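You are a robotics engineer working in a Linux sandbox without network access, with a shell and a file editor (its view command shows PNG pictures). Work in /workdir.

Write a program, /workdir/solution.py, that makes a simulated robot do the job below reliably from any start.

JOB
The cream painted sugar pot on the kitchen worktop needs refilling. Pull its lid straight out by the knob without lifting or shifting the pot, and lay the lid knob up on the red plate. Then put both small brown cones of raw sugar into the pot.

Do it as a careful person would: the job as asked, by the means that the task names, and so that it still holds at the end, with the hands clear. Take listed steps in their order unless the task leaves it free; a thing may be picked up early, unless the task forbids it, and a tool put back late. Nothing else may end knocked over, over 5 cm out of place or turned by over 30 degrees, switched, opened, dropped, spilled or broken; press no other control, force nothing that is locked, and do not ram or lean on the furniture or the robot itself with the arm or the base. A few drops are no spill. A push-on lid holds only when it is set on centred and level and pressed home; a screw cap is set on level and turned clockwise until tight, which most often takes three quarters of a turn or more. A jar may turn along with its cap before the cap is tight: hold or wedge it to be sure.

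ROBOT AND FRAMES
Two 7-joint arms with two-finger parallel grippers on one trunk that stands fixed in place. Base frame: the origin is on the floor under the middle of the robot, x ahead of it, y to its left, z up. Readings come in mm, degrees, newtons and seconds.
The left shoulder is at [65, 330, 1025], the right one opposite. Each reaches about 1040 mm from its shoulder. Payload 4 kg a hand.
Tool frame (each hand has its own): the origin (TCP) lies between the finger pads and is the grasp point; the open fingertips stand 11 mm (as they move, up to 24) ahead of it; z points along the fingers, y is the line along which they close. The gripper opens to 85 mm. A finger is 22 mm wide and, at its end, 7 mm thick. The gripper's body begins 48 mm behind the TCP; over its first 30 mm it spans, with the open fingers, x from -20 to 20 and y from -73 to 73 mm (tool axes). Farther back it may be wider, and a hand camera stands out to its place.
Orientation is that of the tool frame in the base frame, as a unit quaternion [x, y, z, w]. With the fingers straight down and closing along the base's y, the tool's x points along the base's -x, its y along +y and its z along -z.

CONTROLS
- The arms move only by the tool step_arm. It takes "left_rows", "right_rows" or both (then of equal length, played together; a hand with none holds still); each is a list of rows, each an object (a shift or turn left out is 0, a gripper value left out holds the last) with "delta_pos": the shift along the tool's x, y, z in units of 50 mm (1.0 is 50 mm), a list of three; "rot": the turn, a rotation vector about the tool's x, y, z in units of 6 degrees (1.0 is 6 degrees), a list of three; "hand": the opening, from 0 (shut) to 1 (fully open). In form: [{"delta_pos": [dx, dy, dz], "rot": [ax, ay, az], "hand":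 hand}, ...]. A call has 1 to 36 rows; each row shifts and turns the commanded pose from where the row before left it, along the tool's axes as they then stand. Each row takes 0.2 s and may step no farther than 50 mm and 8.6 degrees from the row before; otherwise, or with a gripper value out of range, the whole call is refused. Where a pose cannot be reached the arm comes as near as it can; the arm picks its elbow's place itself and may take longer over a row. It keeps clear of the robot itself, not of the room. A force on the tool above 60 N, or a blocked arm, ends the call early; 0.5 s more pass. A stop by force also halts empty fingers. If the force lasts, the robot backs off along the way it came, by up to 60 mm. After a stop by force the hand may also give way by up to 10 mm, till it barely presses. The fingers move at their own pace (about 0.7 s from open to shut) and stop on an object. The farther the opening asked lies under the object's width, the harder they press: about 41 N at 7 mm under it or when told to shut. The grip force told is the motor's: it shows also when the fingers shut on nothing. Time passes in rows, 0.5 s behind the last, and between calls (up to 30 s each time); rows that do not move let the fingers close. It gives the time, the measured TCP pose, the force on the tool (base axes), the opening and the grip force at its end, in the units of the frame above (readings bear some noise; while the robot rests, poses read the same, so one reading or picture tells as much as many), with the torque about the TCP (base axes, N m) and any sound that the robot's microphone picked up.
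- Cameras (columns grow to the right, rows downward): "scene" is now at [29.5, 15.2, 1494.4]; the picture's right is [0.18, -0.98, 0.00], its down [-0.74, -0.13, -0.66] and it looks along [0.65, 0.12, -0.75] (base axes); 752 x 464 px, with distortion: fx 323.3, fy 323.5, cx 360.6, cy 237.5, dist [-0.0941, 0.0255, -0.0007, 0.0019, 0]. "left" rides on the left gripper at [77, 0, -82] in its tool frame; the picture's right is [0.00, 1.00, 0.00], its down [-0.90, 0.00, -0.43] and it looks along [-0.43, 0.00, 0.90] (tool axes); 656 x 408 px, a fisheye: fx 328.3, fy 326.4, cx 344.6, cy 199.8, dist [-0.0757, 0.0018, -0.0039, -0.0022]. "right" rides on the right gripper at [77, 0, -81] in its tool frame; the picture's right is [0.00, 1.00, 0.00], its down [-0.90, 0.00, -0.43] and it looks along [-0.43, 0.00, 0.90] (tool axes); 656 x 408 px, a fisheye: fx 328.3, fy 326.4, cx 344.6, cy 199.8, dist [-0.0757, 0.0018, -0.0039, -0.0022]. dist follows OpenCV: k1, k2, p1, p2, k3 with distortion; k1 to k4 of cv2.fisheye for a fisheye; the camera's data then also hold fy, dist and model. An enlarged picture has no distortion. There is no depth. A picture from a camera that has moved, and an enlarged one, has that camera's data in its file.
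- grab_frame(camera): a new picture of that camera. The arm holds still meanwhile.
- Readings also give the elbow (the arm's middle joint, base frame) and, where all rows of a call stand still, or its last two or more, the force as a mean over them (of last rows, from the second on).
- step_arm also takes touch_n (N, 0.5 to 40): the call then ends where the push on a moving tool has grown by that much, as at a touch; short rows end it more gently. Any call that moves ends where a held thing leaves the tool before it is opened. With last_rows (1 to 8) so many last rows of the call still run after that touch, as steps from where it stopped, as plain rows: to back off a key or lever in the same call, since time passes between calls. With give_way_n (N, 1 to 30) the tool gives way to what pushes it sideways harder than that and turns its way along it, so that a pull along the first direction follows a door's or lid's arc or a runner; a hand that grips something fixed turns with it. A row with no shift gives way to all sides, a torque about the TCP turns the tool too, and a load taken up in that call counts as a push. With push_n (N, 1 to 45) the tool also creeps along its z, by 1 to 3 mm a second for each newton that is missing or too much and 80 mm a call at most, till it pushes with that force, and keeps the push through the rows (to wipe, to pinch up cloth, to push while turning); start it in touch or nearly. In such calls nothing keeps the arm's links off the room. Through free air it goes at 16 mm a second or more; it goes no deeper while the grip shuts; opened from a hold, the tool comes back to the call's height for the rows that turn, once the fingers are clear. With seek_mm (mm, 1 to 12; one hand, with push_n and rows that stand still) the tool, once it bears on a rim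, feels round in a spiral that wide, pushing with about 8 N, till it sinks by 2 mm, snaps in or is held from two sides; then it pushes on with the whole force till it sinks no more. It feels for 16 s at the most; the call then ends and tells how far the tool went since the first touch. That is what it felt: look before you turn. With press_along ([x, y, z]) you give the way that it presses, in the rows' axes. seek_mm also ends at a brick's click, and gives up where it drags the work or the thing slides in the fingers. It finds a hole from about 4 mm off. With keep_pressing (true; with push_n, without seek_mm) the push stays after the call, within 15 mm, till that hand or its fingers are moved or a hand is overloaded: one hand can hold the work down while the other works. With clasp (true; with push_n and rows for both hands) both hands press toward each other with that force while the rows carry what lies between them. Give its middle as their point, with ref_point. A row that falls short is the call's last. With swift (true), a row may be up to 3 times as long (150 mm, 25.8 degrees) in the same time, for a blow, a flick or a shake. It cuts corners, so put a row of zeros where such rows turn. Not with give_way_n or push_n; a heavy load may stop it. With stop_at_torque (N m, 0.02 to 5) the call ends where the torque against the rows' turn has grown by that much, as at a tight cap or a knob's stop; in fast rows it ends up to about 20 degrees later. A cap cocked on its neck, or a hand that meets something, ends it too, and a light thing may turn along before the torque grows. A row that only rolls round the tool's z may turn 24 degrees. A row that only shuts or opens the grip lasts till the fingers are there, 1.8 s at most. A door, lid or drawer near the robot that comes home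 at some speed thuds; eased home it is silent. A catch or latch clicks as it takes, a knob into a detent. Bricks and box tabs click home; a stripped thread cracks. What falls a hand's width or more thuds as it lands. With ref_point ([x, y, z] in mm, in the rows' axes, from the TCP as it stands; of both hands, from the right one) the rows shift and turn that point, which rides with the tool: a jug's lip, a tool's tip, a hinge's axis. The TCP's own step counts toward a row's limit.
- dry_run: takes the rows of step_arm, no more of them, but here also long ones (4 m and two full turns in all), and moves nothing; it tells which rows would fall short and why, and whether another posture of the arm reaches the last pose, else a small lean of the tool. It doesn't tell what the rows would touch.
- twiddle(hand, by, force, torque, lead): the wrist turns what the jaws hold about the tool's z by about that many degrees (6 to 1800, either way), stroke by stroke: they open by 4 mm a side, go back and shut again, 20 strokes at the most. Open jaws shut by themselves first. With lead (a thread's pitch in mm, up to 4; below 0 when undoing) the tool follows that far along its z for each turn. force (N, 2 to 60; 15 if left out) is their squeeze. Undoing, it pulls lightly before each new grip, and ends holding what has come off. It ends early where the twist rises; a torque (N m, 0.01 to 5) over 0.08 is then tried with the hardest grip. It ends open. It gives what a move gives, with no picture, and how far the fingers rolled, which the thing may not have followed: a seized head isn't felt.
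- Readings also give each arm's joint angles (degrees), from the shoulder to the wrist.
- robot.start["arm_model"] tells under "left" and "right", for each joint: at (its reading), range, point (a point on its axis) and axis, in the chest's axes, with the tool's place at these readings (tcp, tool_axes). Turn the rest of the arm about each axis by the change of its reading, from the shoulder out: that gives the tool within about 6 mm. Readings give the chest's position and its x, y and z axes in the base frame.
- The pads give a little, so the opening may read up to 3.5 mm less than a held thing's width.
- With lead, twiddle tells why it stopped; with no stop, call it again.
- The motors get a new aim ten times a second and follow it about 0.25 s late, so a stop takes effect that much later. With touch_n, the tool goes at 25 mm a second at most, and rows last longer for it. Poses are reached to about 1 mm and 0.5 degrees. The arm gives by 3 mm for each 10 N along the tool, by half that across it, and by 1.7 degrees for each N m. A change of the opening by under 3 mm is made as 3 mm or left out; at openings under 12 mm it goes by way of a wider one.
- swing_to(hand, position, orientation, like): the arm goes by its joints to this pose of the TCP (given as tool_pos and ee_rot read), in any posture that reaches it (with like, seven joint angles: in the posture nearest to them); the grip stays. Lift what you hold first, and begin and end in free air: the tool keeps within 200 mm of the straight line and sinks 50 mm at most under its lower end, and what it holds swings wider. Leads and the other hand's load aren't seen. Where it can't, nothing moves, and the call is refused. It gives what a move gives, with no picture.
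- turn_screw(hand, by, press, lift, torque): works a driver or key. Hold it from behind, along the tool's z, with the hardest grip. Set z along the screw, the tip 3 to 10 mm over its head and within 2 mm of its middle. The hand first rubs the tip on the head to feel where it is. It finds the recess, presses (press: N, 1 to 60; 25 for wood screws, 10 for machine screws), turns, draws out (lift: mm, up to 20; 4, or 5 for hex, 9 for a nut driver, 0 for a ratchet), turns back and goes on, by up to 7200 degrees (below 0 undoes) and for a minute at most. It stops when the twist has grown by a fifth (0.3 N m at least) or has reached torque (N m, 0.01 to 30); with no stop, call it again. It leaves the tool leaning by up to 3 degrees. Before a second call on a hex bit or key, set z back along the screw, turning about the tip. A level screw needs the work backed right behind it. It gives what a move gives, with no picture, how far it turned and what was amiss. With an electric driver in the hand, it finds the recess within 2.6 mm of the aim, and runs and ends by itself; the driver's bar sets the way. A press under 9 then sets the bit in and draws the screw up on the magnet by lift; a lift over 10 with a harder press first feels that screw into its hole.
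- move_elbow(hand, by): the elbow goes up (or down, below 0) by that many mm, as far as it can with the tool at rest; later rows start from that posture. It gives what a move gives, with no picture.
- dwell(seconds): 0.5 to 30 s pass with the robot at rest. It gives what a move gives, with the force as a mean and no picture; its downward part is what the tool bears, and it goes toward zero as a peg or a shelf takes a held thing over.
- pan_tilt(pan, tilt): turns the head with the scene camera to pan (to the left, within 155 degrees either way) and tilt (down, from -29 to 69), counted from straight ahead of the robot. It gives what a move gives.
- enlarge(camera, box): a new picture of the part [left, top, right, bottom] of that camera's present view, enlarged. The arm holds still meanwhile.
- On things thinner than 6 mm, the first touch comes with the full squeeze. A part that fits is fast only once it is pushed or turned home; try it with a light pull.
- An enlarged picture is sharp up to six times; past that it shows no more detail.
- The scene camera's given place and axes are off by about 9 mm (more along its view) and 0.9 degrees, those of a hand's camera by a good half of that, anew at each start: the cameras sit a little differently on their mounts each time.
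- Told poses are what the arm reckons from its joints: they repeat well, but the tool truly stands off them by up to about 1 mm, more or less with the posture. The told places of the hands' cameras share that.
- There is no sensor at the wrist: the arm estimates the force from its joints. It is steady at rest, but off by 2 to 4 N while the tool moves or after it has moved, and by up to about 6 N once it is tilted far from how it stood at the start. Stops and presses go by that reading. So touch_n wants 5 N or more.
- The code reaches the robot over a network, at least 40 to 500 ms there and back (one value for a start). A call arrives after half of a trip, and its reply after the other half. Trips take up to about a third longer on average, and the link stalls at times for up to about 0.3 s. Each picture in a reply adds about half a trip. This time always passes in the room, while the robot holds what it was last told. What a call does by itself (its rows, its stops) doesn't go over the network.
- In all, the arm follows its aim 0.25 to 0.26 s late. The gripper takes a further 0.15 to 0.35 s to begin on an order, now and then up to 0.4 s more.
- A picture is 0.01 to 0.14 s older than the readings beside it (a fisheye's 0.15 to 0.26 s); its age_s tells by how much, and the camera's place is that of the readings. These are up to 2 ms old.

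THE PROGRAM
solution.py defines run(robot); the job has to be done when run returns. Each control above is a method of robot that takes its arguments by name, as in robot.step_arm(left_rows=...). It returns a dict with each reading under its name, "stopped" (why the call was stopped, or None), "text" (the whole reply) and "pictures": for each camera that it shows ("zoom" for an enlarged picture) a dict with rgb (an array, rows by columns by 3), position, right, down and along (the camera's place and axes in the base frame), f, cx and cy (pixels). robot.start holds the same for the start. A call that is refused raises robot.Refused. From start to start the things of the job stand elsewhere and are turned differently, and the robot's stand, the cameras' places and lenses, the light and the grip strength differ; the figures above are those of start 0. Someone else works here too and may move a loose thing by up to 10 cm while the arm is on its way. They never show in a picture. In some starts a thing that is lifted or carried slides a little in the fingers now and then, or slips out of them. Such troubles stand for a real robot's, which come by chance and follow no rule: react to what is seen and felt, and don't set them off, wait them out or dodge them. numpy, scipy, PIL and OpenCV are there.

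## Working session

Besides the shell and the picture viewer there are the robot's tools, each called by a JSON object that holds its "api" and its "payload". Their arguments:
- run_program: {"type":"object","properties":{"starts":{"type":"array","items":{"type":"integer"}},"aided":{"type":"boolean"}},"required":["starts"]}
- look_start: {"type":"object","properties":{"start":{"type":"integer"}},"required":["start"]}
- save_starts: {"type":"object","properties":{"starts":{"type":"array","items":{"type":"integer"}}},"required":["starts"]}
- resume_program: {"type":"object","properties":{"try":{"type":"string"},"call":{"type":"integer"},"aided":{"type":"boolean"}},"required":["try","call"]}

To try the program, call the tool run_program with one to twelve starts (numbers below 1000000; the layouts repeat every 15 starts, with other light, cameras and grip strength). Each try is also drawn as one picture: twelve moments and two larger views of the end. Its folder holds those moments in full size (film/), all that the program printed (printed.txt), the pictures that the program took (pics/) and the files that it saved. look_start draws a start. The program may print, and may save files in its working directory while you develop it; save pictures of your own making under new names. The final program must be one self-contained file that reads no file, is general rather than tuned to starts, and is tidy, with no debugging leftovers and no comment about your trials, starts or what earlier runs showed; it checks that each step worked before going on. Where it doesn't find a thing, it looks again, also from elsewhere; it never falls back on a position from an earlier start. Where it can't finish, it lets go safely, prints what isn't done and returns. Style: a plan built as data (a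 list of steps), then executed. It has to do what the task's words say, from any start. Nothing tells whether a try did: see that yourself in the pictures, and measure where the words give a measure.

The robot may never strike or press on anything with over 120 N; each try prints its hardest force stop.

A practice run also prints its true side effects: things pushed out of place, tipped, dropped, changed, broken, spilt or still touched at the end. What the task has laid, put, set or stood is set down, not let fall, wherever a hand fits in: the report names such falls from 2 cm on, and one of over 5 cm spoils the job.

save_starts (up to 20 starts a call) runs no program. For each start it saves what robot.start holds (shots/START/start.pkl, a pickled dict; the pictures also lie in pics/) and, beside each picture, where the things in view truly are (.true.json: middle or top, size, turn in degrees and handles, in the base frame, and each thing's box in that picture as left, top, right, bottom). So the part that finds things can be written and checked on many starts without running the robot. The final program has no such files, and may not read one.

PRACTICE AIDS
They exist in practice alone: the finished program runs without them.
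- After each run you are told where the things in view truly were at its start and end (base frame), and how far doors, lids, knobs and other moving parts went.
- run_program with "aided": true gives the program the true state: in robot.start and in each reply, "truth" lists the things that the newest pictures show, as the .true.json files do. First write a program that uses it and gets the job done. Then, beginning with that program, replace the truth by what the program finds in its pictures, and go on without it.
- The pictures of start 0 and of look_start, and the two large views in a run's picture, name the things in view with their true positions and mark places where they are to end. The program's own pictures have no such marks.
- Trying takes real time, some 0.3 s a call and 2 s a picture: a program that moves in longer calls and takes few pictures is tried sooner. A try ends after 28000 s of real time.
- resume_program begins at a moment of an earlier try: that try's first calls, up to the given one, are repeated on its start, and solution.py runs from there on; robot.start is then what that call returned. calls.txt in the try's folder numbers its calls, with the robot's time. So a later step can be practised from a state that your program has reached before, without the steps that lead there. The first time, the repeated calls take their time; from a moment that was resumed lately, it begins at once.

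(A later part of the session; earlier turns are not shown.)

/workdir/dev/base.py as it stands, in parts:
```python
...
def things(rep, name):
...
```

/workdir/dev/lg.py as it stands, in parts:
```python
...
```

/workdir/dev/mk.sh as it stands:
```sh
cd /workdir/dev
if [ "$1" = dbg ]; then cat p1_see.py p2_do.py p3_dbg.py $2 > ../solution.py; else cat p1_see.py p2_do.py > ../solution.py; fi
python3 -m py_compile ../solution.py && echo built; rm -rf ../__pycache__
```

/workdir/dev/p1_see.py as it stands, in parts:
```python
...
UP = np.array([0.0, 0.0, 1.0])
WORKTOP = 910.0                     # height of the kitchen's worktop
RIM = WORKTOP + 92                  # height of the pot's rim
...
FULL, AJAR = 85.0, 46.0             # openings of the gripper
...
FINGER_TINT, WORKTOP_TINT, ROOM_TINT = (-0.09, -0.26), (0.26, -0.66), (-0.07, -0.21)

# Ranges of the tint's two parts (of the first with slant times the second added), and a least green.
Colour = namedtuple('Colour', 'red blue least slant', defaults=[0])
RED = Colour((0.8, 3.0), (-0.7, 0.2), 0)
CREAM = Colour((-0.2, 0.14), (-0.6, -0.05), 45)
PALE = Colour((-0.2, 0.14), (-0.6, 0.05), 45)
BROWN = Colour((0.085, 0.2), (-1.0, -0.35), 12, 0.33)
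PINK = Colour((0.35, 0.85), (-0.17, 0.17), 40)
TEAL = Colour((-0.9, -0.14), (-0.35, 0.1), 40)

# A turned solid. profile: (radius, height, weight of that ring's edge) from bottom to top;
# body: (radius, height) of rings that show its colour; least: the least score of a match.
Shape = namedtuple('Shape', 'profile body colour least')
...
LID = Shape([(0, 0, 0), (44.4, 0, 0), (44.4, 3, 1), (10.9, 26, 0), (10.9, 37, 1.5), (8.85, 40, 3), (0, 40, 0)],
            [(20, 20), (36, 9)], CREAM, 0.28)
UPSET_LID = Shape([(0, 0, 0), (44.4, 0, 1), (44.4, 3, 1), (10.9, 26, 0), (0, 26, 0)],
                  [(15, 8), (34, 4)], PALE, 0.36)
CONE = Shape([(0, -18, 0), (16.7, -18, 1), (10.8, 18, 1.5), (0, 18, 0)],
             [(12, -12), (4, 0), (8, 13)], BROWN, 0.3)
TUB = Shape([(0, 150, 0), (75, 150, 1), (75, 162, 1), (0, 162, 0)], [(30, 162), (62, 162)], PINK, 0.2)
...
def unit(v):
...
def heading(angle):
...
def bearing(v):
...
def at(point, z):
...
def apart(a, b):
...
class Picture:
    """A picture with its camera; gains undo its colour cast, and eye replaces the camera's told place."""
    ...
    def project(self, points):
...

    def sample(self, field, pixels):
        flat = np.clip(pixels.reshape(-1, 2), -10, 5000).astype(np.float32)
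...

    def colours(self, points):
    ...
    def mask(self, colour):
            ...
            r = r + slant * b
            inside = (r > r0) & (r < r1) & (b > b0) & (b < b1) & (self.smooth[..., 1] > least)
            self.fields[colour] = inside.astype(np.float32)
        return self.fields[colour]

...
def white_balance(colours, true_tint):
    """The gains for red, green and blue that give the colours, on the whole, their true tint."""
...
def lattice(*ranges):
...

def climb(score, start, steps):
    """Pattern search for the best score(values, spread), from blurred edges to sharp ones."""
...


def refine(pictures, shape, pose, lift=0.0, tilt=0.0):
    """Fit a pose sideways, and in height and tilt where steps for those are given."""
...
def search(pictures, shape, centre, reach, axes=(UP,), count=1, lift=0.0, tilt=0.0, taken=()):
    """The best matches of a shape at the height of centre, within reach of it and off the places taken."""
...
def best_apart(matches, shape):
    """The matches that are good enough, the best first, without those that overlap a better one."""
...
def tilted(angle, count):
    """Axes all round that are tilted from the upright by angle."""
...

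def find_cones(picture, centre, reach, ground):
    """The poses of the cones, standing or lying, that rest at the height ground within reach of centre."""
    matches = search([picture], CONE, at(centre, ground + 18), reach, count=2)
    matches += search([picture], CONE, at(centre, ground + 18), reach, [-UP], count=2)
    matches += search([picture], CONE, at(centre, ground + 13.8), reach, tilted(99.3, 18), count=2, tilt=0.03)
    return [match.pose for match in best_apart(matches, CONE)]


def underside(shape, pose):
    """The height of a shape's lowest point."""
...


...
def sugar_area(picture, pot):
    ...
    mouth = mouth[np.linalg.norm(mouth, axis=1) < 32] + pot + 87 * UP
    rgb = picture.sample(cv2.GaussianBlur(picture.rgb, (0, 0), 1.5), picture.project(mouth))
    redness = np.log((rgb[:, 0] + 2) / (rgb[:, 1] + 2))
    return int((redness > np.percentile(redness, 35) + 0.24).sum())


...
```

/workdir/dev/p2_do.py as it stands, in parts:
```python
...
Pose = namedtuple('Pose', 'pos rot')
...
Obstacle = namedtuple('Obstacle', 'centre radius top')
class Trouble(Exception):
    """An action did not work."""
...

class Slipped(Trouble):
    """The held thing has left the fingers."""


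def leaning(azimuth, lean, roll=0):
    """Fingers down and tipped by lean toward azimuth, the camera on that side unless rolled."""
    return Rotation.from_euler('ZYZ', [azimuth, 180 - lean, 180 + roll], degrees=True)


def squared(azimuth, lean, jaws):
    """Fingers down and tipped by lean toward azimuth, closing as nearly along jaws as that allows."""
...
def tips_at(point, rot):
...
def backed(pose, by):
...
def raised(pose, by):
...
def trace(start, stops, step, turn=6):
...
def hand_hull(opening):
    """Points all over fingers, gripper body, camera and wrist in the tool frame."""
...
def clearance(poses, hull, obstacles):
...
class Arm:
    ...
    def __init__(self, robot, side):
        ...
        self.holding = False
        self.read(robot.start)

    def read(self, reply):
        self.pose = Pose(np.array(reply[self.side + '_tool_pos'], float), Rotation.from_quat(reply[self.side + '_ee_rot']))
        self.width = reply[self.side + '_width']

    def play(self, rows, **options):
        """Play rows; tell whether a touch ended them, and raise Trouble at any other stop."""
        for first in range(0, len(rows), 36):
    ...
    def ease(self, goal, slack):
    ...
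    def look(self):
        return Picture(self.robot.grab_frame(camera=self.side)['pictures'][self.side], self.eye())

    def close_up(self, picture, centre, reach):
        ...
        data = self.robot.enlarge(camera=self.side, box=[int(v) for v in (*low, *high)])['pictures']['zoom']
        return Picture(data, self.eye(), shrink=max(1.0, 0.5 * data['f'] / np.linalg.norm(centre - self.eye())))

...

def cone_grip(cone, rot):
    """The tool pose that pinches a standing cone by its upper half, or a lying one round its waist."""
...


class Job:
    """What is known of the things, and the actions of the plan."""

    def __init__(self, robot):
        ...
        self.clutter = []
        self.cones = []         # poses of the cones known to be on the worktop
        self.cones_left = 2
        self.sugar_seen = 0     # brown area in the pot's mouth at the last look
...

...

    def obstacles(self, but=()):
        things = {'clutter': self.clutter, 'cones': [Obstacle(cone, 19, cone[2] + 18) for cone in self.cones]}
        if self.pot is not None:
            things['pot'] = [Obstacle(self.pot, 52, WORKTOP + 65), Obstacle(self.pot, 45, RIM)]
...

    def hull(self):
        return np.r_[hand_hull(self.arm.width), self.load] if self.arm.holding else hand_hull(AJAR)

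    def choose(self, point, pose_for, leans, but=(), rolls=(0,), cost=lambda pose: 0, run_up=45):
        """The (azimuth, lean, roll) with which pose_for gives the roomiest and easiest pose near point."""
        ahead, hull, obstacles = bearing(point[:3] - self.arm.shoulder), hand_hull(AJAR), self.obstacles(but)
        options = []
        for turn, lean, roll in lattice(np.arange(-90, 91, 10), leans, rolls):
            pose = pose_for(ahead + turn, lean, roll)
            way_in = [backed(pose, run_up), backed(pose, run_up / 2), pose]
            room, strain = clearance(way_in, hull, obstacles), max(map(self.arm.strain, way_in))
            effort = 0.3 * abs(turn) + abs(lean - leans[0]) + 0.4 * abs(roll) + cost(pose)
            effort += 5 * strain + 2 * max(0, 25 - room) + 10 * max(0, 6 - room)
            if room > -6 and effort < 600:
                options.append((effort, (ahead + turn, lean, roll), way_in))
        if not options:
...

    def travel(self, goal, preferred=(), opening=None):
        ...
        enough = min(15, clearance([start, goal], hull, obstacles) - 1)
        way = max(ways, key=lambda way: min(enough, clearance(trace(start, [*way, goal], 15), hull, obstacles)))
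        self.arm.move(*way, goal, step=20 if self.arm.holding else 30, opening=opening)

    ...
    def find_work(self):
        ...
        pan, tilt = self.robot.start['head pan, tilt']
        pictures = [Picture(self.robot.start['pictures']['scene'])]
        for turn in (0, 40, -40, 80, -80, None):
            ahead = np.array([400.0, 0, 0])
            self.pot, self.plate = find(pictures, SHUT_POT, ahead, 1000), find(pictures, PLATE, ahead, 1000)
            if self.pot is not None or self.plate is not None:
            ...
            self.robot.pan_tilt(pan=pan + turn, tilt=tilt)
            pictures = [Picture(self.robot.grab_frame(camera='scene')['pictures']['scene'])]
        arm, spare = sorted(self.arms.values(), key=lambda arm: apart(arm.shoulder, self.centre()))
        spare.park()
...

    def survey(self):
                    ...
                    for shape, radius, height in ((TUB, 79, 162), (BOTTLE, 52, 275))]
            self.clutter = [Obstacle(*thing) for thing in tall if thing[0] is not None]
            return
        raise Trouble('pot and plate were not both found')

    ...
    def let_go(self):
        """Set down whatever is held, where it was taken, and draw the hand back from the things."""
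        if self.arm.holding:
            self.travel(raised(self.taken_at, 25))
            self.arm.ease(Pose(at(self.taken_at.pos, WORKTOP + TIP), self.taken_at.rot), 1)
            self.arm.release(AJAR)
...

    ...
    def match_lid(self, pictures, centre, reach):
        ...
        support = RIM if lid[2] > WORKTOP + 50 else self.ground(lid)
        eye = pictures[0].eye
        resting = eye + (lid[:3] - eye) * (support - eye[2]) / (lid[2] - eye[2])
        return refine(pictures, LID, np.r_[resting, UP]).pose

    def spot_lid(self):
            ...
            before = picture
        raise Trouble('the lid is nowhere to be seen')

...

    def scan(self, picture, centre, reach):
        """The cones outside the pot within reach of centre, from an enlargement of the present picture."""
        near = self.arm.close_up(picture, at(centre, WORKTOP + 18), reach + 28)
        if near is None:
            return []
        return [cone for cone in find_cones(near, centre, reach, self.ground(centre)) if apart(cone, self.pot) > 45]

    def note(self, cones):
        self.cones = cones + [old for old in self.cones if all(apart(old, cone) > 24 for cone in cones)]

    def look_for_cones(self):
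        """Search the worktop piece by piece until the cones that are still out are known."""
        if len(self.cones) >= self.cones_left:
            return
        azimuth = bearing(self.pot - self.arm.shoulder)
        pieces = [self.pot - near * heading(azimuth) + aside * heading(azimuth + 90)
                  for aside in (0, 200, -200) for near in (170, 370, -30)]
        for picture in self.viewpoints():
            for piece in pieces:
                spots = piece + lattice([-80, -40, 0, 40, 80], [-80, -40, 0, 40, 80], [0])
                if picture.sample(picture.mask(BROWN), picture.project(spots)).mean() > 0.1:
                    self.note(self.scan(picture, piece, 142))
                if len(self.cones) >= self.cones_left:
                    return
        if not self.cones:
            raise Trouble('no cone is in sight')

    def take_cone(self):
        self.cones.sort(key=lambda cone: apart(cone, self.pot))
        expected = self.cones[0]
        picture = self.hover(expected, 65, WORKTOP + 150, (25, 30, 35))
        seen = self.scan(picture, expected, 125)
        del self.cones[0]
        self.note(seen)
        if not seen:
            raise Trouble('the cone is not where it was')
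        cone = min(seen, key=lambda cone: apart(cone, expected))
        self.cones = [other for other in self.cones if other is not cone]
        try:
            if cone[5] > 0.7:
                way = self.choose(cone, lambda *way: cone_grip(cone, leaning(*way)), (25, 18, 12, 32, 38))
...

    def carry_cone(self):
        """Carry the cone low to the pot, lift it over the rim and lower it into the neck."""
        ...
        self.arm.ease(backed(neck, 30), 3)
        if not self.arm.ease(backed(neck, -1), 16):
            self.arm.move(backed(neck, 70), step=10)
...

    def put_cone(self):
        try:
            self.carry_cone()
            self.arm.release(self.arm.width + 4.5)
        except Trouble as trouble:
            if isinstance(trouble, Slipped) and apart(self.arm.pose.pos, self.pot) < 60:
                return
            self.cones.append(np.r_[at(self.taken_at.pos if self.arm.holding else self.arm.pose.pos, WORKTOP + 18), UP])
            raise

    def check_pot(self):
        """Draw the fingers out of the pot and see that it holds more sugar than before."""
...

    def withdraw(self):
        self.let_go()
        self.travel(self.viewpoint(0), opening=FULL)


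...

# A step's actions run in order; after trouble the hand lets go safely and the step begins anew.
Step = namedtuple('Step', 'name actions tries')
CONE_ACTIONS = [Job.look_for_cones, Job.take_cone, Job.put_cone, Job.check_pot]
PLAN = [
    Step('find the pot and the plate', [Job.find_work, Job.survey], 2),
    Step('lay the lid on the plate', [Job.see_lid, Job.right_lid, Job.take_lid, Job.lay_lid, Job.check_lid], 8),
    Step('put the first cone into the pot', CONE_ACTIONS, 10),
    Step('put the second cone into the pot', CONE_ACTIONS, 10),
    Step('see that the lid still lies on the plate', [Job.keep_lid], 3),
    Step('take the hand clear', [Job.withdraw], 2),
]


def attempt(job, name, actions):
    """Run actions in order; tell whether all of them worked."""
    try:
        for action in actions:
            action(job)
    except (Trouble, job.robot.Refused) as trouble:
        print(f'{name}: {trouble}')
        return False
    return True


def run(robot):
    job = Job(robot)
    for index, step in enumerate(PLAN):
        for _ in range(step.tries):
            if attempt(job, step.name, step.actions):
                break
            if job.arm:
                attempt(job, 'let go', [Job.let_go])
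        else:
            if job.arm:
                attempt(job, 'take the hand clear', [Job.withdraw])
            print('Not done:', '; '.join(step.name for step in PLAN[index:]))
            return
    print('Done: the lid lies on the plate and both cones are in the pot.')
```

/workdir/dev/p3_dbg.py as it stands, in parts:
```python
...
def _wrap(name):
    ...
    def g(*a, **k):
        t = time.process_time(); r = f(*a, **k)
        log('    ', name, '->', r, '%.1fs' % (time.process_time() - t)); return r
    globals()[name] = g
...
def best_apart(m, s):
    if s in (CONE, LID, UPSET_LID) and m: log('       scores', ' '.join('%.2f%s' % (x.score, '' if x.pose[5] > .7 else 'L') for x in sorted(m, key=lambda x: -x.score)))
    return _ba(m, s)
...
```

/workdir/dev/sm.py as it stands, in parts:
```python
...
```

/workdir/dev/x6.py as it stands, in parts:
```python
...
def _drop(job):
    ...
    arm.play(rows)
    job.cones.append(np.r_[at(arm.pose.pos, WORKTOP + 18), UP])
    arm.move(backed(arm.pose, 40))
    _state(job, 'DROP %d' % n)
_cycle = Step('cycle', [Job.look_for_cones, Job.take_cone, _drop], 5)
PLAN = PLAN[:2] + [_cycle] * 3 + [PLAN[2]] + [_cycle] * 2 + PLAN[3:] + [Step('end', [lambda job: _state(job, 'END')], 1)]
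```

```bash
cd /workdir/dev; python3 - <<'E'
s=open('p1_see.py').read()
a=s.index('# Ranges of the tint'); b=s.index('# A turned solid')
s=s[:a]+'''# Ranges of the tint's two parts (of the first with slant times the second added), and a least green.
Colour = namedtuple('Colour', 'red blue least slant', defaults=[0])
RED = Colour((0.78, 3.0), (-0.7, 0.2), 0)
CREAM = Colour((-0.22, 0.14), (-0.6, -0.05), 45)
PALE = Colour((-0.22, 0.14), (-0.6, 0.05), 45)
SUGAR = Colour((0.045, 0.21), (-1.0, -0.3), 12, 0.33)
OCHRE = Colour((0.15, 0.55), (-0.85, -0.4), 12)
PINK = Colour((0.33, 0.85), (-0.17, 0.17), 40)
TEAL = Colour((-0.9, -0.14), (-0.35, 0.1), 40)

'''+s[b:]
s=s.replace("BROWN, 0.3)","SUGAR, 0.35)")
s=s.replace('''            inside = (r > r0) & (r < r1) & (b > b0) & (b < b1) & (self.smooth[..., 1] > least)
            self.fields[colour] = inside.astype(np.float32)
''','''            inside = (r < r1) & (b > b0) & (b < b1) & (self.smooth[..., 1] > least)
            self.fields[colour] = (inside * np.clip((r - r0) / 0.04, 0, 1)).astype(np.float32)
''')
a=s.index('def find_cones'); b=s.index('def underside')
s=s[:a]+'''def find_cones(picture, centre, reach, ground):
    """Matches of the cones that stand, stand on their head or lie at the height ground within reach of centre."""
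    kinds = [(18, [UP], 0), (18, [-UP], 0), (13.8, tilted(99.3, 18), 0.03)]
    return best_apart([match for height, axes, tilt in kinds
                       for match in search([picture], CONE, at(centre, ground + height), reach, axes, 3, tilt=tilt)], CONE)


'''+s[b:]
s=s.replace('''    rgb = picture.sample(cv2.GaussianBlur(picture.rgb, (0, 0), 1.5), picture.project(mouth))
    redness = np.log((rgb[:, 0] + 2) / (rgb[:, 1] + 2))
''','''    rgb = picture.sample(cv2.GaussianBlur(picture.rgb, (0, 0), 1.5), picture.project(mouth))
    redness = np.log((rgb[:, 0] + 2) / (rgb[:, 1] + 2))
''')
open('p1_see.py','w').write(s)

s=open('p2_do.py').read()
def rep(a,b,n=1):
    global s
    assert s.count(a)>=1,a
    s=s.replace(a,b)
rep('''class Slipped(Trouble):
    """The held thing has left the fingers."""
''','''class Slipped(Trouble):
    """The held thing has left the fingers."""


class Lost(Trouble):
    """A thing is not to be seen from anywhere."""
''')
rep('''        self.read(robot.start)

    def read(self, reply):
        self.pose = Pose(np.array(reply[self.side + '_tool_pos'], float), Rotation.from_quat(reply[self.side + '_ee_rot']))
''','''        self.read(robot.start)
        fingers = self.pose.pos + self.pose.rot.apply(lattice([14], np.r_[-64:-49, 50:65], np.arange(-50, -33)))
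        self.gains = white_balance(Picture(robot.start['pictures'][side]).colours(fingers), FINGER_TINT)

    def read(self, reply):
        self.pose = Pose(np.array(reply[self.side + '_tool_pos'], float),
                         Rotation.from_quat(reply[self.side + '_ee_rot']))
''')
rep("['pictures'][self.side], self.eye())","['pictures'][self.side], self.gains, self.eye())")
rep("return Picture(data, self.eye(), shrink=max(1.0, 0.5 * data['f'] / np.linalg.norm(centre - self.eye())))",
    "shrink = max(1.0, 0.5 * data['f'] / np.linalg.norm(centre - self.eye()))\n        return Picture(data, self.gains, self.eye(), shrink)")
a=s.index('def cone_grip'); b=s.index('class Job')
s=s[:a]+'''def cone_grip(cone, azimuth, lean, quarters):
    """The tool pose that pinches a cone; on a lying one the jaws stand that many quarter turns off its axis."""
    rot = leaning(azimuth, lean)
    if cone[5] > 0.7:
        return tips_at(cone[:3] + 1.5 * UP, rot)
    if cone[5] < -0.7:
        return tips_at(cone[:3] + 18 * UP + rot.apply([0, 0, 15]), rot)
    rot = squared(azimuth, lean, heading(bearing(cone[3:]) + 90 * quarters))
    x, y, z = rot.as_matrix()[2]
    depth = max(0.0, 11.3 - 11 * abs(x) - 30 * abs(y))
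    return tips_at(cone[:3] + rot.apply([0, 0, depth / -z]), rot)


'''+s[b:]
rep('''        self.cones = []         # poses of the cones known to be on the worktop
''','''        self.cones = []         # matches of the cones known to be on the worktop
        self.misses = []        # places at which a cone was sought or pinched in vain
''')
rep('''        things = {'clutter': self.clutter, 'cones': [Obstacle(cone, 19, cone[2] + 18) for cone in self.cones]}
''','''        things = {'clutter': self.clutter, 'cones': [Obstacle(pose, 19, pose[2] + 18) for pose, _ in self.cones]}
''')
rep('''    def hull(self):
        return np.r_[hand_hull(self.arm.width), self.load] if self.arm.holding else hand_hull(AJAR)

    def choose(self, point, pose_for, leans, but=(), rolls=(0,), cost=lambda pose: 0, run_up=45):
        """The (azimuth, lean, roll) with which pose_for gives the roomiest and easiest pose near point."""
        ahead, hull, obstacles = bearing(point[:3] - self.arm.shoulder), hand_hull(AJAR), self.obstacles(but)
        options = []
        for turn, lean, roll in lattice(np.arange(-90, 91, 10), leans, rolls):
            pose = pose_for(ahead + turn, lean, roll)
''','''    def hull(self):
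        return np.r_[hand_hull(self.arm.width), self.load] if self.arm.holding else hand_hull(AJAR)

    def choose(self, point, pose_for, leans, but=(), kinds=(0,), cost=lambda pose: 0, run_up=45):
        """The (azimuth, lean, kind) with which pose_for gives the roomiest and easiest pose near point."""
        ahead, hull, obstacles = bearing(point[:3] - self.arm.shoulder), hand_hull(AJAR), self.obstacles(but)
        options = []
        for turn, lean, kind in lattice(np.arange(-90, 91, 10), leans, kinds):
            pose = pose_for(ahead + turn, lean, kind)
''')
rep("+ 0.4 * abs(roll) + cost(pose)","+ cost(pose)")
rep("(ahead + turn, lean, roll), way_in","(ahead + turn, lean, kind), way_in")
rep('''def leaning(azimuth, lean, roll=0):
    """Fingers down and tipped by lean toward azimuth, the camera on that side unless rolled."""
    return Rotation.from_euler('ZYZ', [azimuth, 180 - lean, 180 + roll], degrees=True)''','''def leaning(azimuth, lean):
    """Fingers down and tipped by lean toward azimuth, with the camera on that side."""
    return Rotation.from_euler('ZYZ', [azimuth, 180 - lean, 180], degrees=True)''')
rep('''        way = max(ways, key=lambda way: min(enough, clearance(trace(start, [*way, goal], 15), hull, obstacles)))
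        self.arm.move(*way, goal,''','''        rooms = [min(enough, clearance(trace(start, [*way, goal], 15), hull, obstacles)) for way in ways]
        if max(rooms) < min(enough, 0) - 12:
            raise Trouble('there is no clear way for the hand')
        self.arm.move(*ways[np.argmax(rooms)], goal,''')
rep('''        pictures = [Picture(self.robot.start['pictures']['scene'])]
''','''        scene = self.robot.start['pictures']['scene']
        gains = white_balance(Picture(scene).smooth, ROOM_TINT)
''')
rep('''            ahead = np.array([400.0, 0, 0])
''','''            pictures, ahead = [Picture(scene, gains)], np.array([400.0, 0, 0])
''')
rep('''            pictures = [Picture(self.robot.grab_frame(camera='scene')['pictures']['scene'])]
''','''            scene = self.robot.grab_frame(camera='scene')['pictures']['scene']
''')
rep('''            self.clutter = [Obstacle(*thing) for thing in tall if thing[0] is not None]
''','''            self.clutter = [Obstacle(*thing) for thing in tall if thing[0] is not None]
            self.arm.gains *= white_balance(picture.colours(patch(self.pieces()[0])), WORKTOP_TINT)
''')
rep('''    def obstacles(self, but=()):''','''    def pieces(self):
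        """The middles of the pieces in which the worktop is searched, the one before the pot first."""
        azimuth = bearing(self.pot - self.arm.shoulder)
        return [self.pot - near * heading(azimuth) + aside * heading(azimuth + 90)
                for aside in (0, 200, -200) for near in (170, 370, -30)]

    def obstacles(self, but=()):''')
a=s.index('    def scan(self'); b=s.index('    def carry_cone')
s=s[:a]+'''    def scan(self, picture, centre, reach):
        """The cones that lie free within reach of centre, from an enlargement of the present picture."""
        near = self.arm.close_up(picture, at(centre, WORKTOP + 18), reach + 28)
        matches = [] if near is None else find_cones(near, centre, reach, self.ground(centre))
        farthest = apart(self.pot, self.arm.shoulder) + 120
        return [match for match in matches
                if 42 < apart(match.pose, self.pot) < 450 and apart(match.pose, self.arm.shoulder) < farthest
                and all(apart(match.pose, thing.centre) > 0.7 * thing.radius for thing in self.clutter)]

    def missed(self, cone):
        return sum(apart(cone.pose, place) < 30 for place in self.misses)

    def doubt(self, cone):
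        return max(0, 0.42 - cone.score + 0.04 * self.missed(cone))

    def look_for_cones(self):
        """Search the worktop piece by piece until the cones that are still out are known."""
        def all_known():
            return sum(self.doubt(cone) == 0 for cone in self.cones) >= self.cones_left
        if all_known():
            return
        for picture in self.viewpoints():
            for piece in self.pieces():
                if picture.sample(picture.mask(OCHRE), picture.project(patch(piece))).mean() > 0.1:
                    self.cones = best_apart(self.cones + self.scan(picture, piece, 142), CONE)
                if all_known():
                    return
        if not self.cones:
            raise Lost('no cone is in sight')

    def cone_pinch(self, cone):
        """The tool pose at which to pinch a cone."""
        if abs(cone[5]) > 0.7:
            return cone_grip(cone, *self.choose(cone, lambda *way: cone_grip(cone, *way), (25, 18, 12, 32, 38, 45)))

        def awkward(pose):
            camera, jaws, _ = pose.rot.as_matrix().T
            twist = 1 - unit(at(camera, 0)) @ unit(at(cone[:3] - self.arm.shoulder, 0))
            return 30 * twist + 25 * abs(jaws @ cone[3:]) + 250 * abs(jaws[2])
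        way = self.choose(cone, lambda *way: cone_grip(cone, *way), (15, 8, 0, 22, 30, 38), (), range(4), awkward)
        return cone_grip(cone, *way)

    def take_cone(self):
        """Look at a cone from above, then again from just behind the pinch, and take it."""
        self.cones.sort(key=lambda cone: (self.doubt(cone), apart(cone.pose, self.pot)))
        expected = self.cones.pop(0)
        aside = (0, 45, -45)[self.missed(expected) % 3]
        self.misses.append(expected.pose)
        seen = self.scan(self.hover(expected.pose, 65, WORKTOP + 150, (25, 30, 35), aside), expected.pose, 125)
        if not seen:
            raise Trouble('the cone is not where it was')
        cone = min(seen, key=lambda match: (self.doubt(match) > 0, apart(match.pose, expected.pose))).pose
        self.cones = [other for other in best_apart(self.cones + seen, CONE) if apart(other.pose, cone) > 24]
        for _ in range(3):
            pose = self.cone_pinch(cone)
            endwise = abs(pose.rot.apply([0, 1, 0]) @ cone[3:]) > 0.7
            self.travel(backed(pose, 45), opening=AJAR + 7 * endwise)
            seen = self.scan(self.arm.look(), cone, 20)
            if not seen:
                break
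            before, cone = cone, seen[0].pose
            if apart(cone, before) < 4 and cone[3:] @ before[3:] > 0.97:
                self.pinch(Pose(pose.pos + cone[:3] - before[:3], pose.rot), cone, CONE, (20, 40))
                self.arm.move(raised(self.arm.pose, 18), step=6)
                return
        raise Trouble('the cone has moved')

'''+s[b:]
rep('''        if not self.arm.ease(backed(neck, -1), 16):''','''        if not self.arm.ease(backed(neck, 1.5 * max(0, self.arm.width - 28) - 1), 16):''')
a=s.index('    def put_cone'); b=s.index('    def check_pot')
s=s[:a]+'''    def put_cone(self):
        try:
            self.carry_cone()
            self.arm.release(self.arm.width + 4.5)
        except Slipped:
            if self.arm.pose.pos[2] < RIM - 20:
                raise

'''+s[b:]
rep('''        raise Trouble('the lid is nowhere to be seen')''','''        raise Lost('the lid is nowhere to be seen')''')
a=s.index('# A step\'s actions run'); 
s=s[:a]+'''# A step's actions run in order; after trouble the hand lets go safely and the step begins anew.
Step = namedtuple('Step', 'name actions tries')
CONE_ACTIONS = [Job.look_for_cones, Job.take_cone, Job.put_cone, Job.check_pot]
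PLAN = [
    Step('find the pot and the plate', [Job.find_work, Job.survey], 2),
    Step('lay the lid on the plate', [Job.see_lid, Job.right_lid, Job.take_lid, Job.lay_lid, Job.check_lid], 8),
    Step('put the first cone into the pot', CONE_ACTIONS, 10),
    Step('put the second cone into the pot', CONE_ACTIONS, 10),
    Step('see that the lid still lies on the plate', [Job.keep_lid], 3),
    Step('take the hand clear', [Job.withdraw], 2),
]


def attempt(job, name, actions):
    """Run actions in order; give the trouble that ended them, or None."""
    try:
        for action in actions:
            action(job)
    except (Trouble, job.robot.Refused) as trouble:
        print(f'{name}: {trouble}')
        return trouble
    return None


def carry_out(job, step):
    """Try a step until it works, its tries are spent or its thing has twice been sought in vain."""
    troubles = []
    while len(troubles) < step.tries and sum(isinstance(trouble, Lost) for trouble in troubles) < 2:
        troubles.append(attempt(job, step.name, step.actions))
        if troubles[-1] is None:
            return True
        attempt(job, 'let go', [Job.let_go])
    return False


def run(robot):
    job = Job(robot)
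    for index, step in enumerate(PLAN):
        if not carry_out(job, step):
            attempt(job, 'take the hand clear', [Job.withdraw])
            print('Not done:', '; '.join(step.name for step in PLAN[index:]))
            return
    print('Done: the lid lies on the plate and both cones are in the pot.')
'''
rep('''        """Set down whatever is held, where it was taken, and draw the hand back from the things."""
''','''        """Set down whatever is held, where it was taken, and draw the hand back from the things."""
        if self.arm is None:
            return
''')
rep('''        self.let_go()
        self.travel(self.viewpoint(0), opening=FULL)
''','''        if self.arm is not None:
            self.let_go()
            self.travel(self.viewpoint(0), opening=FULL)
''')
open('p2_do.py','w').write(s)
s=open('p1_see.py').read()
rep('''def climb(''','''def patch(centre):
    """Points on a level square of 160 mm round centre."""
    line = np.arange(-80, 81, 8)
    return centre + lattice(line, line, [0])


def climb(''')
open('p1_see.py','w').write(s)
s=open('x6.py').read()
s=s.replace("    job.cones.append(np.r_[at(arm.pose.pos, WORKTOP + 18), UP])\n","")
s=s.replace("    _state(job, 'DROP %d' % n)","    try: job.check_pot(); log('PRINT fell into the pot')\n    except Trouble: pass\n    _state(job, 'DROP %d' % n)")
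s=s.replace("[Job.look_for_cones, Job.take_cone, _drop], 5)","[_if(Job.look_for_cones), _if(Job.take_cone), _if(_drop)], 6)")
s=s.replace("_cycle = Step","""def _if(f):
    def g(job):
        if job.cones_left: f(job)
    g.__name__ = f.__name__
    return g
CONE_ACTIONS[:] = [_if(f) for f in CONE_ACTIONS]
_cycle = Step""")
open('x6.py','w').write(s)
s=open('p3_dbg.py').read()
s=s.replace("log('    ', name, '->', r,","log('    ', name, '->', [np.r_[m.pose, 100 * m.score] for m in r] if name == 'find_cones' else r,")
s=s.replace("if s in (CONE, LID, UPSET_LID) and m","if s in (LID, UPSET_LID) and m")
open('p3_dbg.py','w').write(s)
E
sh mk.sh dbg x6.py
```

```text
built
```

```bash
cd /workdir/dev; python3 - <<'E'
s=open('p2_do.py').read()
def rep(a,b):
    global s
    assert s.count(a)==1,a
    s=s.replace(a,b)
rep('''        matches = [] if near is None else find_cones(near, centre, reach, self.ground(centre))
        farthest = apart(self.pot, self.arm.shoulder) + 120
        return [match for match in matches
                if 42 < apart(match.pose, self.pot) < 450 and apart(match.pose, self.arm.shoulder) < farthest
                and all(apart(match.pose, thing.centre) > 0.7 * thing.radius for thing in self.clutter)]
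''','''        if near is None:
            return []

        def free(cone):
            return (min(apart(cone, self.pot), apart(near.in_line(cone, RIM), self.pot)) > 40
                    and apart(cone, self.arm.shoulder) < apart(self.pot, self.arm.shoulder) + 120
                    and all(apart(cone, thing.centre) > 0.7 * thing.radius for thing in self.clutter))
        return [match for match in find_cones(near, centre, reach, self.ground(centre)) if free(match.pose)]
''')
rep('''        eye = pictures[0].eye
        resting = eye + (lid[:3] - eye) * (support - eye[2]) / (lid[2] - eye[2])
        return refine(pictures, LID, np.r_[resting, UP]).pose
''','''        return refine(pictures, LID, np.r_[pictures[0].in_line(lid, support), UP]).pose
''')
open('p2_do.py','w').write(s)
s=open('p1_see.py').read()
rep('''    def sample(self''','''    def in_line(self, point, z):
        """The place at height z on the line of sight to point."""
        return self.eye + (point[:3] - self.eye) * (z - self.eye[2]) / (point[2] - self.eye[2])

    def sample(self''')
open('p1_see.py','w').write(s)
E
sh mk.sh dbg x6.py
```

```text
built
```

{"api": "run_program", "payload": {"starts": [70,60,61,63,66,144], "aided": true}}

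```text
start 70: the program ran to its end; ended at 254 s after 220 calls; force stops 0; side effects: none; picture: runs/025_start70/film.png
truly, at the start (base frame, mm): sugar pot lid middle [875.0, 400.0, 1022.0], turned -53.0 degrees; stall plate middle [788.0, 206.0, 918.0], turned -138.0 degrees; small cone of raw sugar middle [516.0, 424.0, 928.0], turned 141.0 degrees; painted sugar pot middle [875.0, 400.0, 956.0], turned -53.0 degrees; small cone of raw sugar middle [666.0, 354.0, 928.0], turned 103.0 degrees; back right burner knob middle [336.0, 463.0, 845.0], turned to -0.0 degrees (shut 0.0, open 160.0); front right burner knob middle [265.0, 534.0, 845.0], turned to 0.0 degrees (shut 0.0, open 160.0)
truly, at the end (base frame, mm): sugar pot lid middle [787.0, 205.0, 936.0], turned -72.0 degrees; stall plate middle [788.0, 206.0, 918.0], turned -138.0 degrees; small cone of raw sugar middle [885.0, 387.0, 940.0], turned 34.0 degrees; painted sugar pot middle [876.0, 400.0, 956.0], turned -53.0 degrees; small cone of raw sugar middle [867.0, 413.0, 932.0], turned 116.0 degrees; tub lid middle [687.0, 614.0, 1066.0], turned -135.0 degrees; hand gel pump middle [838.0, 554.0, 1172.0], slid to -0.0 (shut 0.0, open 14.0); storage tub middle [687.0, 614.0, 985.0], turned -135.0 degrees; jar of mayonnaise middle [375.0, -502.0, 845.0], turned -115.0 degrees; back right burner knob middle [336.0, 463.0, 845.0], turned to -0.0 degrees (shut 0.0, open 160.0); hand gel bottle middle [849.0, 565.0, 1020.0], turned -45.0 degrees
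truly, parts that move: back right burner knob turns from 0 (shut) to 160 (open) degrees: -0 at the start, -0 to -0 on the way, -0 at the end; front right burner knob turns from 0 (shut) to 160 (open) degrees: 0 at the start, 0 to 0 on the way, 0 at the end; hand gel pump slides from 0 (shut) to 14 (open) mm: -0 at the start, -0 to -0 on the way, -0 at the end; back middle burner knob turns from 0 (shut) to 160 (open) degrees: 0 at the start, 0 to 0 on the way, 0 at the end
cycle: it slipped out of the fingers
Done: the lid lies on the plate and both cones are in the pot.

start 60: the program ran to its end; ended at 337 s after 225 calls; force stops 0; side effects: small cone of raw sugar on the floor; picture: runs/025_start60/film.png
truly, at the start (base frame, mm): sugar pot lid middle [744.0, 433.0, 1022.0], turned 115.0 degrees; stall plate middle [773.0, 221.0, 918.0], turned -135.0 degrees; small cone of raw sugar middle [678.0, 337.0, 928.0], turned -68.0 degrees; painted sugar pot middle [744.0, 433.0, 956.0], turned 115.0 degrees; small cone of raw sugar middle [515.0, 285.0, 928.0], turned 165.0 degrees; back right burner knob middle [265.0, 463.0, 845.0], turned to -0.0 degrees (shut 0.0, open 160.0); tub lid middle [653.0, 610.0, 1066.0], turned -135.0 degrees; front right burner knob middle [194.0, 534.0, 845.0], turned to 0.0 degrees (shut 0.0, open 160.0); storage tub middle [653.0, 610.0, 985.0], turned -135.0 degrees
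truly, at the end (base frame, mm): sugar pot lid middle [774.0, 222.0, 936.0], turned 97.0 degrees; stall plate middle [773.0, 221.0, 918.0], turned -135.0 degrees; painted sugar pot middle [744.0, 433.0, 956.0], turned 115.0 degrees; small cone of raw sugar middle [486.0, -98.0, 14.0], turned -132.0 degrees; tub lid middle [653.0, 610.0, 1066.0], turned -135.0 degrees; storage tub middle [653.0, 610.0, 985.0], turned -135.0 degrees; hand gel pump middle [804.0, 549.0, 1172.0], slid to -0.0 (shut 0.0, open 14.0); jar of mayonnaise middle [304.0, -502.0, 845.0], turned -115.0 degrees; back right burner knob middle [265.0, 463.0, 845.0], turned to -0.0 degrees (shut 0.0, open 160.0)
truly, parts that move: back right burner knob turns from 0 (shut) to 160 (open) degrees: -0 at the start, -0 to -0 on the way, -0 at the end; front right burner knob turns from 0 (shut) to 160 (open) degrees: 0 at the start, 0 to 0 on the way, 0 at the end; hand gel pump slides from 0 (shut) to 14 (open) mm: -0 at the start, -0 to -0 on the way, -0 at the end
cycle: no cone is in sight
cycle: no cone is in sight
Not done: cycle; put the second cone into the pot; see that the lid still lies on the plate; take the hand clear; end

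start 61: the program ran to its end; ended at 215 s after 172 calls; force stops 0; side effects: none; picture: runs/025_start61/film.png
truly, at the start (base frame, mm): sugar pot lid middle [220.0, 779.0, 1022.0], turned -90.0 degrees; stall plate middle [341.0, 586.0, 918.0], turned -113.0 degrees; small cone of raw sugar middle [185.0, 642.0, 928.0], turned 144.0 degrees; painted sugar pot middle [220.0, 779.0, 956.0], turned -90.0 degrees; small cone of raw sugar middle [53.0, 584.0, 928.0], turned -48.0 degrees
truly, at the end (base frame, mm): sugar pot lid middle [342.0, 585.0, 936.0], turned -148.0 degrees; stall plate middle [341.0, 585.0, 918.0], turned -112.0 degrees; small cone of raw sugar middle [321.0, 529.0, 930.0], turned -117.0 degrees; painted sugar pot middle [220.0, 779.0, 956.0], turned -90.0 degrees; small cone of raw sugar middle [53.0, 584.0, 928.0], turned -48.0 degrees; hand gel pump middle [130.0, 903.0, 1172.0], slid to -0.0 (shut 0.0, open 14.0); hand gel bottle middle [130.0, 919.0, 1020.0], turned 0.0 degrees; tub lid middle [-20.0, 839.0, 1066.0], turned -90.0 degrees; storage tub middle [-20.0, 839.0, 985.0], turned -90.0 degrees; jar of mayonnaise middle [520.0, -190.0, 845.0], turned -70.0 degrees; cup of ground coffee middle [250.0, 1019.0, 950.0], turned -90.0 degrees
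truly, parts that move: hand gel pump slides from 0 (shut) to 14 (open) mm: -0 at the start, -0 to -0 on the way, -0 at the end; back right burner knob turns from 0 (shut) to 160 (open) degrees: -0 at the start, -0 to -0 on the way, -0 at the end
cycle: the arm fell short of its aim
cycle: the arm fell short of its aim
cycle: the arm fell short of its aim
cycle: the arm fell short of its aim
cycle: the arm fell short of its aim
cycle: the arm fell short of its aim
take the hand clear: the arm fell short of its aim
Not done: cycle; put the first cone into the pot; cycle; cycle; put the second cone into the pot; see that the lid still lies on the plate; take the hand clear; end

start 63: the program ran to its end; ended at 303 s after 202 calls; force stops 0; side effects: none; picture: runs/025_start63/film.png
truly, at the start (base frame, mm): sugar pot lid middle [738.0, 420.0, 1022.0], turned -114.0 degrees; stall plate middle [775.0, 168.0, 918.0], turned -148.0 degrees; small cone of raw sugar middle [572.0, 289.0, 928.0], turned -102.0 degrees; painted sugar pot middle [738.0, 420.0, 956.0], turned -114.0 degrees; small cone of raw sugar middle [479.0, 424.0, 928.0], turned -61.0 degrees; tub lid middle [622.0, 580.0, 1066.0], turned -135.0 degrees; back right burner knob middle [265.0, 463.0, 845.0], turned to -0.0 degrees (shut 0.0, open 160.0); storage tub middle [622.0, 580.0, 985.0], turned -135.0 degrees; front right burner knob middle [194.0, 534.0, 845.0], turned to 0.0 degrees (shut 0.0, open 160.0); hand gel pump middle [774.0, 519.0, 1172.0], slid to -0.0 (shut 0.0, open 14.0)
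truly, at the end (base frame, mm): sugar pot lid middle [776.0, 167.0, 936.0], turned -135.0 degrees; stall plate middle [775.0, 168.0, 918.0], turned -148.0 degrees; small cone of raw sugar middle [723.0, 427.0, 928.0], turned 5.0 degrees; painted sugar pot middle [738.0, 420.0, 956.0], turned -113.0 degrees; small cone of raw sugar middle [755.0, 419.0, 932.0], turned -87.0 degrees; tub lid middle [622.0, 580.0, 1066.0], turned -135.0 degrees; hand gel pump middle [774.0, 519.0, 1172.0], slid to -0.0 (shut 0.0, open 14.0); storage tub middle [622.0, 580.0, 985.0], turned -135.0 degrees; jar of mayonnaise middle [304.0, -502.0, 845.0], turned -115.0 degrees; hand gel bottle middle [785.0, 530.0, 1020.0], turned -45.0 degrees; back right burner knob middle [265.0, 463.0, 845.0], turned to -0.0 degrees (shut 0.0, open 160.0)
truly, parts that move: back right burner knob turns from 0 (shut) to 160 (open) degrees: -0 at the start, -0 to -0 on the way, -0 at the end; front right burner knob turns from 0 (shut) to 160 (open) degrees: 0 at the start, 0 to 0 on the way, 0 at the end; hand gel pump slides from 0 (shut) to 14 (open) mm: -0 at the start, -0 to -0 on the way, -0 at the end; back middle burner knob turns from 0 (shut) to 160 (open) degrees: 0 at the start, 0 to 0 on the way, 0 at the end
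Done: the lid lies on the plate and both cones are in the pot.

start 66: the program ran to its end; ended at 550 s after 403 calls; force stops 0; side effects: small cone of raw sugar on the floor; picture: runs/025_start66/film.png
truly, at the start (base frame, mm): sugar pot lid middle [816.0, 363.0, 1022.0], turned -135.0 degrees; stall plate middle [809.0, 187.0, 918.0], turned -135.0 degrees; small cone of raw sugar middle [564.0, 387.0, 928.0], turned -45.0 degrees; painted sugar pot middle [816.0, 363.0, 956.0], turned -135.0 degrees; small cone of raw sugar middle [717.0, 385.0, 928.0], turned 124.0 degrees; back right burner knob middle [336.0, 463.0, 845.0], turned to -0.0 degrees (shut 0.0, open 160.0); front right burner knob middle [265.0, 534.0, 845.0], turned to 0.0 degrees (shut 0.0, open 160.0)
truly, at the end (base frame, mm): sugar pot lid middle [810.0, 187.0, 936.0], turned -148.0 degrees; stall plate middle [809.0, 187.0, 918.0], turned -135.0 degrees; painted sugar pot middle [816.0, 363.0, 956.0], turned -135.0 degrees; small cone of raw sugar middle [205.0, 139.0, 14.0], turned 28.0 degrees; tub lid middle [689.0, 576.0, 1066.0], turned -135.0 degrees; hand gel pump middle [840.0, 515.0, 1172.0], slid to -0.0 (shut 0.0, open 14.0); storage tub middle [689.0, 576.0, 985.0], turned -135.0 degrees; jar of mayonnaise middle [375.0, -502.0, 845.0], turned -115.0 degrees; back right burner knob middle [336.0, 463.0, 845.0], turned to -0.0 degrees (shut 0.0, open 160.0); hand gel bottle middle [851.0, 526.0, 1020.0], turned -45.0 degrees
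truly, parts that move: back right burner knob turns from 0 (shut) to 160 (open) degrees: -0 at the start, -0 to -0 on the way, -0 at the end; front right burner knob turns from 0 (shut) to 160 (open) degrees: 0 at the start, 0 to 0 on the way, 0 at the end; hand gel pump slides from 0 (shut) to 14 (open) mm: -0 at the start, -0 to -0 on the way, -0 at the end; back middle burner knob turns from 0 (shut) to 160 (open) degrees: 0 at the start, 0 to 0 on the way, 0 at the end
cycle: the cone is not where it was
cycle: the cone is not where it was
cycle: the cone is not where it was
cycle: the cone is not where it was
cycle: the cone has moved
cycle: the cone is not where it was
Not done: cycle; cycle; put the second cone into the pot; see that the lid still lies on the plate; take the hand clear; end

start 144: the program ran to its end; ended at 663 s after 552 calls; force stops 0; side effects: none; picture: runs/025_start144/film.png
truly, at the start (base frame, mm): sugar pot lid middle [781.0, 452.0, 1022.0], turned 144.0 degrees; stall plate middle [745.0, 182.0, 918.0], turned 40.0 degrees; small cone of raw sugar middle [692.0, 356.0, 928.0], turned -144.0 degrees; painted sugar pot middle [781.0, 452.0, 956.0], turned 144.0 degrees; small cone of raw sugar middle [602.0, 477.0, 928.0], turned -150.0 degrees; back right burner knob middle [265.0, 463.0, 845.0], turned to -0.0 degrees (shut 0.0, open 160.0); front right burner knob middle [194.0, 534.0, 845.0], turned to 0.0 degrees (shut 0.0, open 160.0); tub lid middle [657.0, 615.0, 1066.0], turned -135.0 degrees; back middle burner knob middle [120.0, 608.0, 845.0], turned to 0.0 degrees (shut 0.0, open 160.0)
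truly, at the end (base frame, mm): sugar pot lid middle [744.0, 183.0, 936.0], turned 123.0 degrees; stall plate middle [745.0, 182.0, 918.0], turned 40.0 degrees; small cone of raw sugar middle [789.0, 448.0, 928.0], turned 74.0 degrees; painted sugar pot middle [781.0, 452.0, 956.0], turned 144.0 degrees; small cone of raw sugar middle [694.0, 549.0, 924.0], turned 118.0 degrees; tub lid middle [657.0, 615.0, 1066.0], turned -135.0 degrees; hand gel pump middle [808.0, 554.0, 1172.0], slid to -0.0 (shut 0.0, open 14.0); storage tub middle [657.0, 615.0, 985.0], turned -135.0 degrees; jar of mayonnaise middle [304.0, -502.0, 845.0], turned -115.0 degrees; back right burner knob middle [265.0, 463.0, 845.0], turned to -0.0 degrees (shut 0.0, open 160.0)
truly, parts that move: back right burner knob turns from 0 (shut) to 160 (open) degrees: -0 at the start, -0 to -0 on the way, -0 at the end; front right burner knob turns from 0 (shut) to 160 (open) degrees: 0 at the start, 0 to 0 on the way, 0 at the end; back middle burner knob turns from 0 (shut) to 160 (open) degrees: 0 at the start, 0 to 0 on the way, 0 at the end; hand gel pump slides from 0 (shut) to 14 (open) mm: -0 at the start, -0 to -0 on the way, -0 at the end
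put the first cone into the pot: there is no room for the hand
put the first cone into the pot: there is no room for the hand
put the first cone into the pot: there is no room for the hand
put the first cone into the pot: there is no room for the hand
put the first cone into the pot: there is no room for the hand
cycle: there is no room for the hand
cycle: there is no room for the hand
cycle: there is no room for the hand
cycle: there is no room for the hand
cycle: there is no room for the hand
cycle: there is no room for the hand
Not done: cycle; cycle; put the second cone into the pot; see that the lid still lies on the plate; take the hand clear; end
```

```bash
cd /workdir/dev; python3 sm.py 025 | grep -v -E 'no room|fell short|CPU' | sed 's/lid\[[0-9,]*\] //'| cut -c1-150; python3 lg.py 025_start61 | grep -n -m1 'fell short'
```

```text
025_start144
   DROP 4  plate[745,182] pot[781,452] sugar[642,289,924]/99 sugar[602,477,928]
   DROP 4  plate[745,182] pot[781,452] sugar[642,289,924]/99 sugar[599,491,924]/99
   DROP 2  plate[745,182] pot[781,452] sugar[642,289,924]/99 sugar[694,549,924]/99
      963 PRINT Not done: cycle; cycle; put the second cone into the pot; see that the lid still lies on the plate; take
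025_start60
   DROP 3  plate[773,221] pot[744,433] sugar[637,385,928] sugar[515,285,928]
   DROP 3  plate[773,221] pot[744,433] sugar[623,386,928] sugar[515,285,928]
   DROP 4  plate[773,221] pot[744,433] sugar[527,345,928] sugar[515,285,928]
   DROP 4  plate[773,221] pot[744,433] sugar[749,435,932] sugar[486,-98,14]/99
      284 PRINT cycle: no cone is in sight
      355 PRINT cycle: no cone is in sight
      359 PRINT Not done: cycle; put the second cone into the pot; see that the lid still lies on the plate; take the ha
025_start61
   DROP 3  plate[341,586] pot[220,779] sugar[200,657,924]/99 sugar[53,584,928]
   DROP 3  plate[341,586] pot[220,779] sugar[219,683,924]/99 sugar[53,584,928]
      230    dry t: row 2, 3 (row 2: joint 1 at its end (1 is at the shoulder); short by 14.0 mm and 0.0 degrees; anothe
      231    dry t: row 5, 6, 7, 8, 9, 10, 11, 12, 14, 15, 16, 18, 20, 21, 22, 23, 25, 26, 28, 29, 30, 31, 32 (row 5: jo
      245    dry t: row 2, 3, 4, 5, 6, 7, 8, 9, 10, 11, 12, 13, 14, 15, 16, 17, 18, 19, 20, 21, 22, 23 (row 2: joint 1, 
      246    dry t: row 2, 3, 4, 5, 6, 7, 8, 9, 10, 11, 12, 13, 14, 15, 16, 17, 18, 19, 20 (row 2: joint 1, 7 at its end
      247    dry t: row 2, 3, 4, 5, 6, 7, 8, 9, 10, 11, 12, 13, 14, 15, 16, 17, 18, 19, 20, 21, 22, 23, 24, 25, 26 (row 
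      248    dry t: row 1, 2, 3, 4, 5, 6, 7, 8, 9, 10, 11, 12, 13, 14, 15, 16, 17 (row 1: joint 1, 7 at its end (1 is at
      249    dry t: row 2, 3, 4, 5, 6, 7, 8, 9, 10, 11, 12, 13, 14, 15, 16, 17, 18, 19, 20, 21, 22, 23, 24, 25, 26, 27, 
      250    dry t: row 1, 2, 3, 4, 5, 6, 7, 8, 9, 10, 11, 12, 13, 14 (row 1: joint 1, 7 at its end (1 is at the shoulde
      264 PRINT Not done: cycle; put the first cone into the pot; cycle; cycle; put the second cone into the pot; see th
025_start63
   DROP 3  plate[775,168] pot[738,420] sugar[623,357,924]/99 sugar[479,424,928]
   DROP 3  plate[775,168] pot[738,420] sugar[681,357,924]/99 sugar[479,424,928]
   DROP 3  plate[775,168] pot[738,420] sugar[629,374,924]/99 sugar[479,424,928]
   DROP 4  plate[775,168] pot[738,420] sugar[728,420,928]/99 sugar[531,399,924]/99
   DROP 1  plate[775,168] pot[738,420] sugar[728,420,928]/99 sugar[631,403,924]/99
   END  plate[775,168] pot[738,420] sugar[723,427,928]/100 sugar[755,419,932]/89
025_start66
   DROP 3  plate[809,187] pot[816,363] sugar[564,387,928] sugar[709,372,928]
   DROP 3  plate[809,187] pot[816,363] sugar[564,387,928] sugar[704,340,928]
   DROP 4  plate[809,187] pot[816,363] sugar[564,387,928] sugar[205,139,14]/99
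      310 PRINT cycle: the cone is not where it was
      381 PRINT cycle: the cone is not where it was
      452 PRINT cycle: the cone is not where it was
      523 PRINT cycle: the cone is not where it was
      599 PRINT cycle: the cone has moved
      671 PRINT cycle: the cone is not where it was
      675 PRINT Not done: cycle; cycle; put the second cone into the pot; see that the lid still lies on the plate; take
025_start70
   DROP 3  plate[788,206] pot[875,400] sugar[516,424,928] sugar[749,362,928]
   DROP 1  plate[788,206] pot[875,400] sugar[516,424,928] sugar[768,392,928]
   DROP 3  plate[788,206] pot[875,400] sugar[516,424,928] sugar[758,384,928]
      205 PRINT cycle: it slipped out of the fingers
   DROP 4  plate[788,206] pot[875,400] sugar[572,414,928] sugar[872,407,932]
   DROP 3  
   END  plate[788,206] pot[876,400] sugar[885,387,940]/99 sugar[867,413,932]/1
132:131 PRINT cycle: the arm fell short of its aim
```

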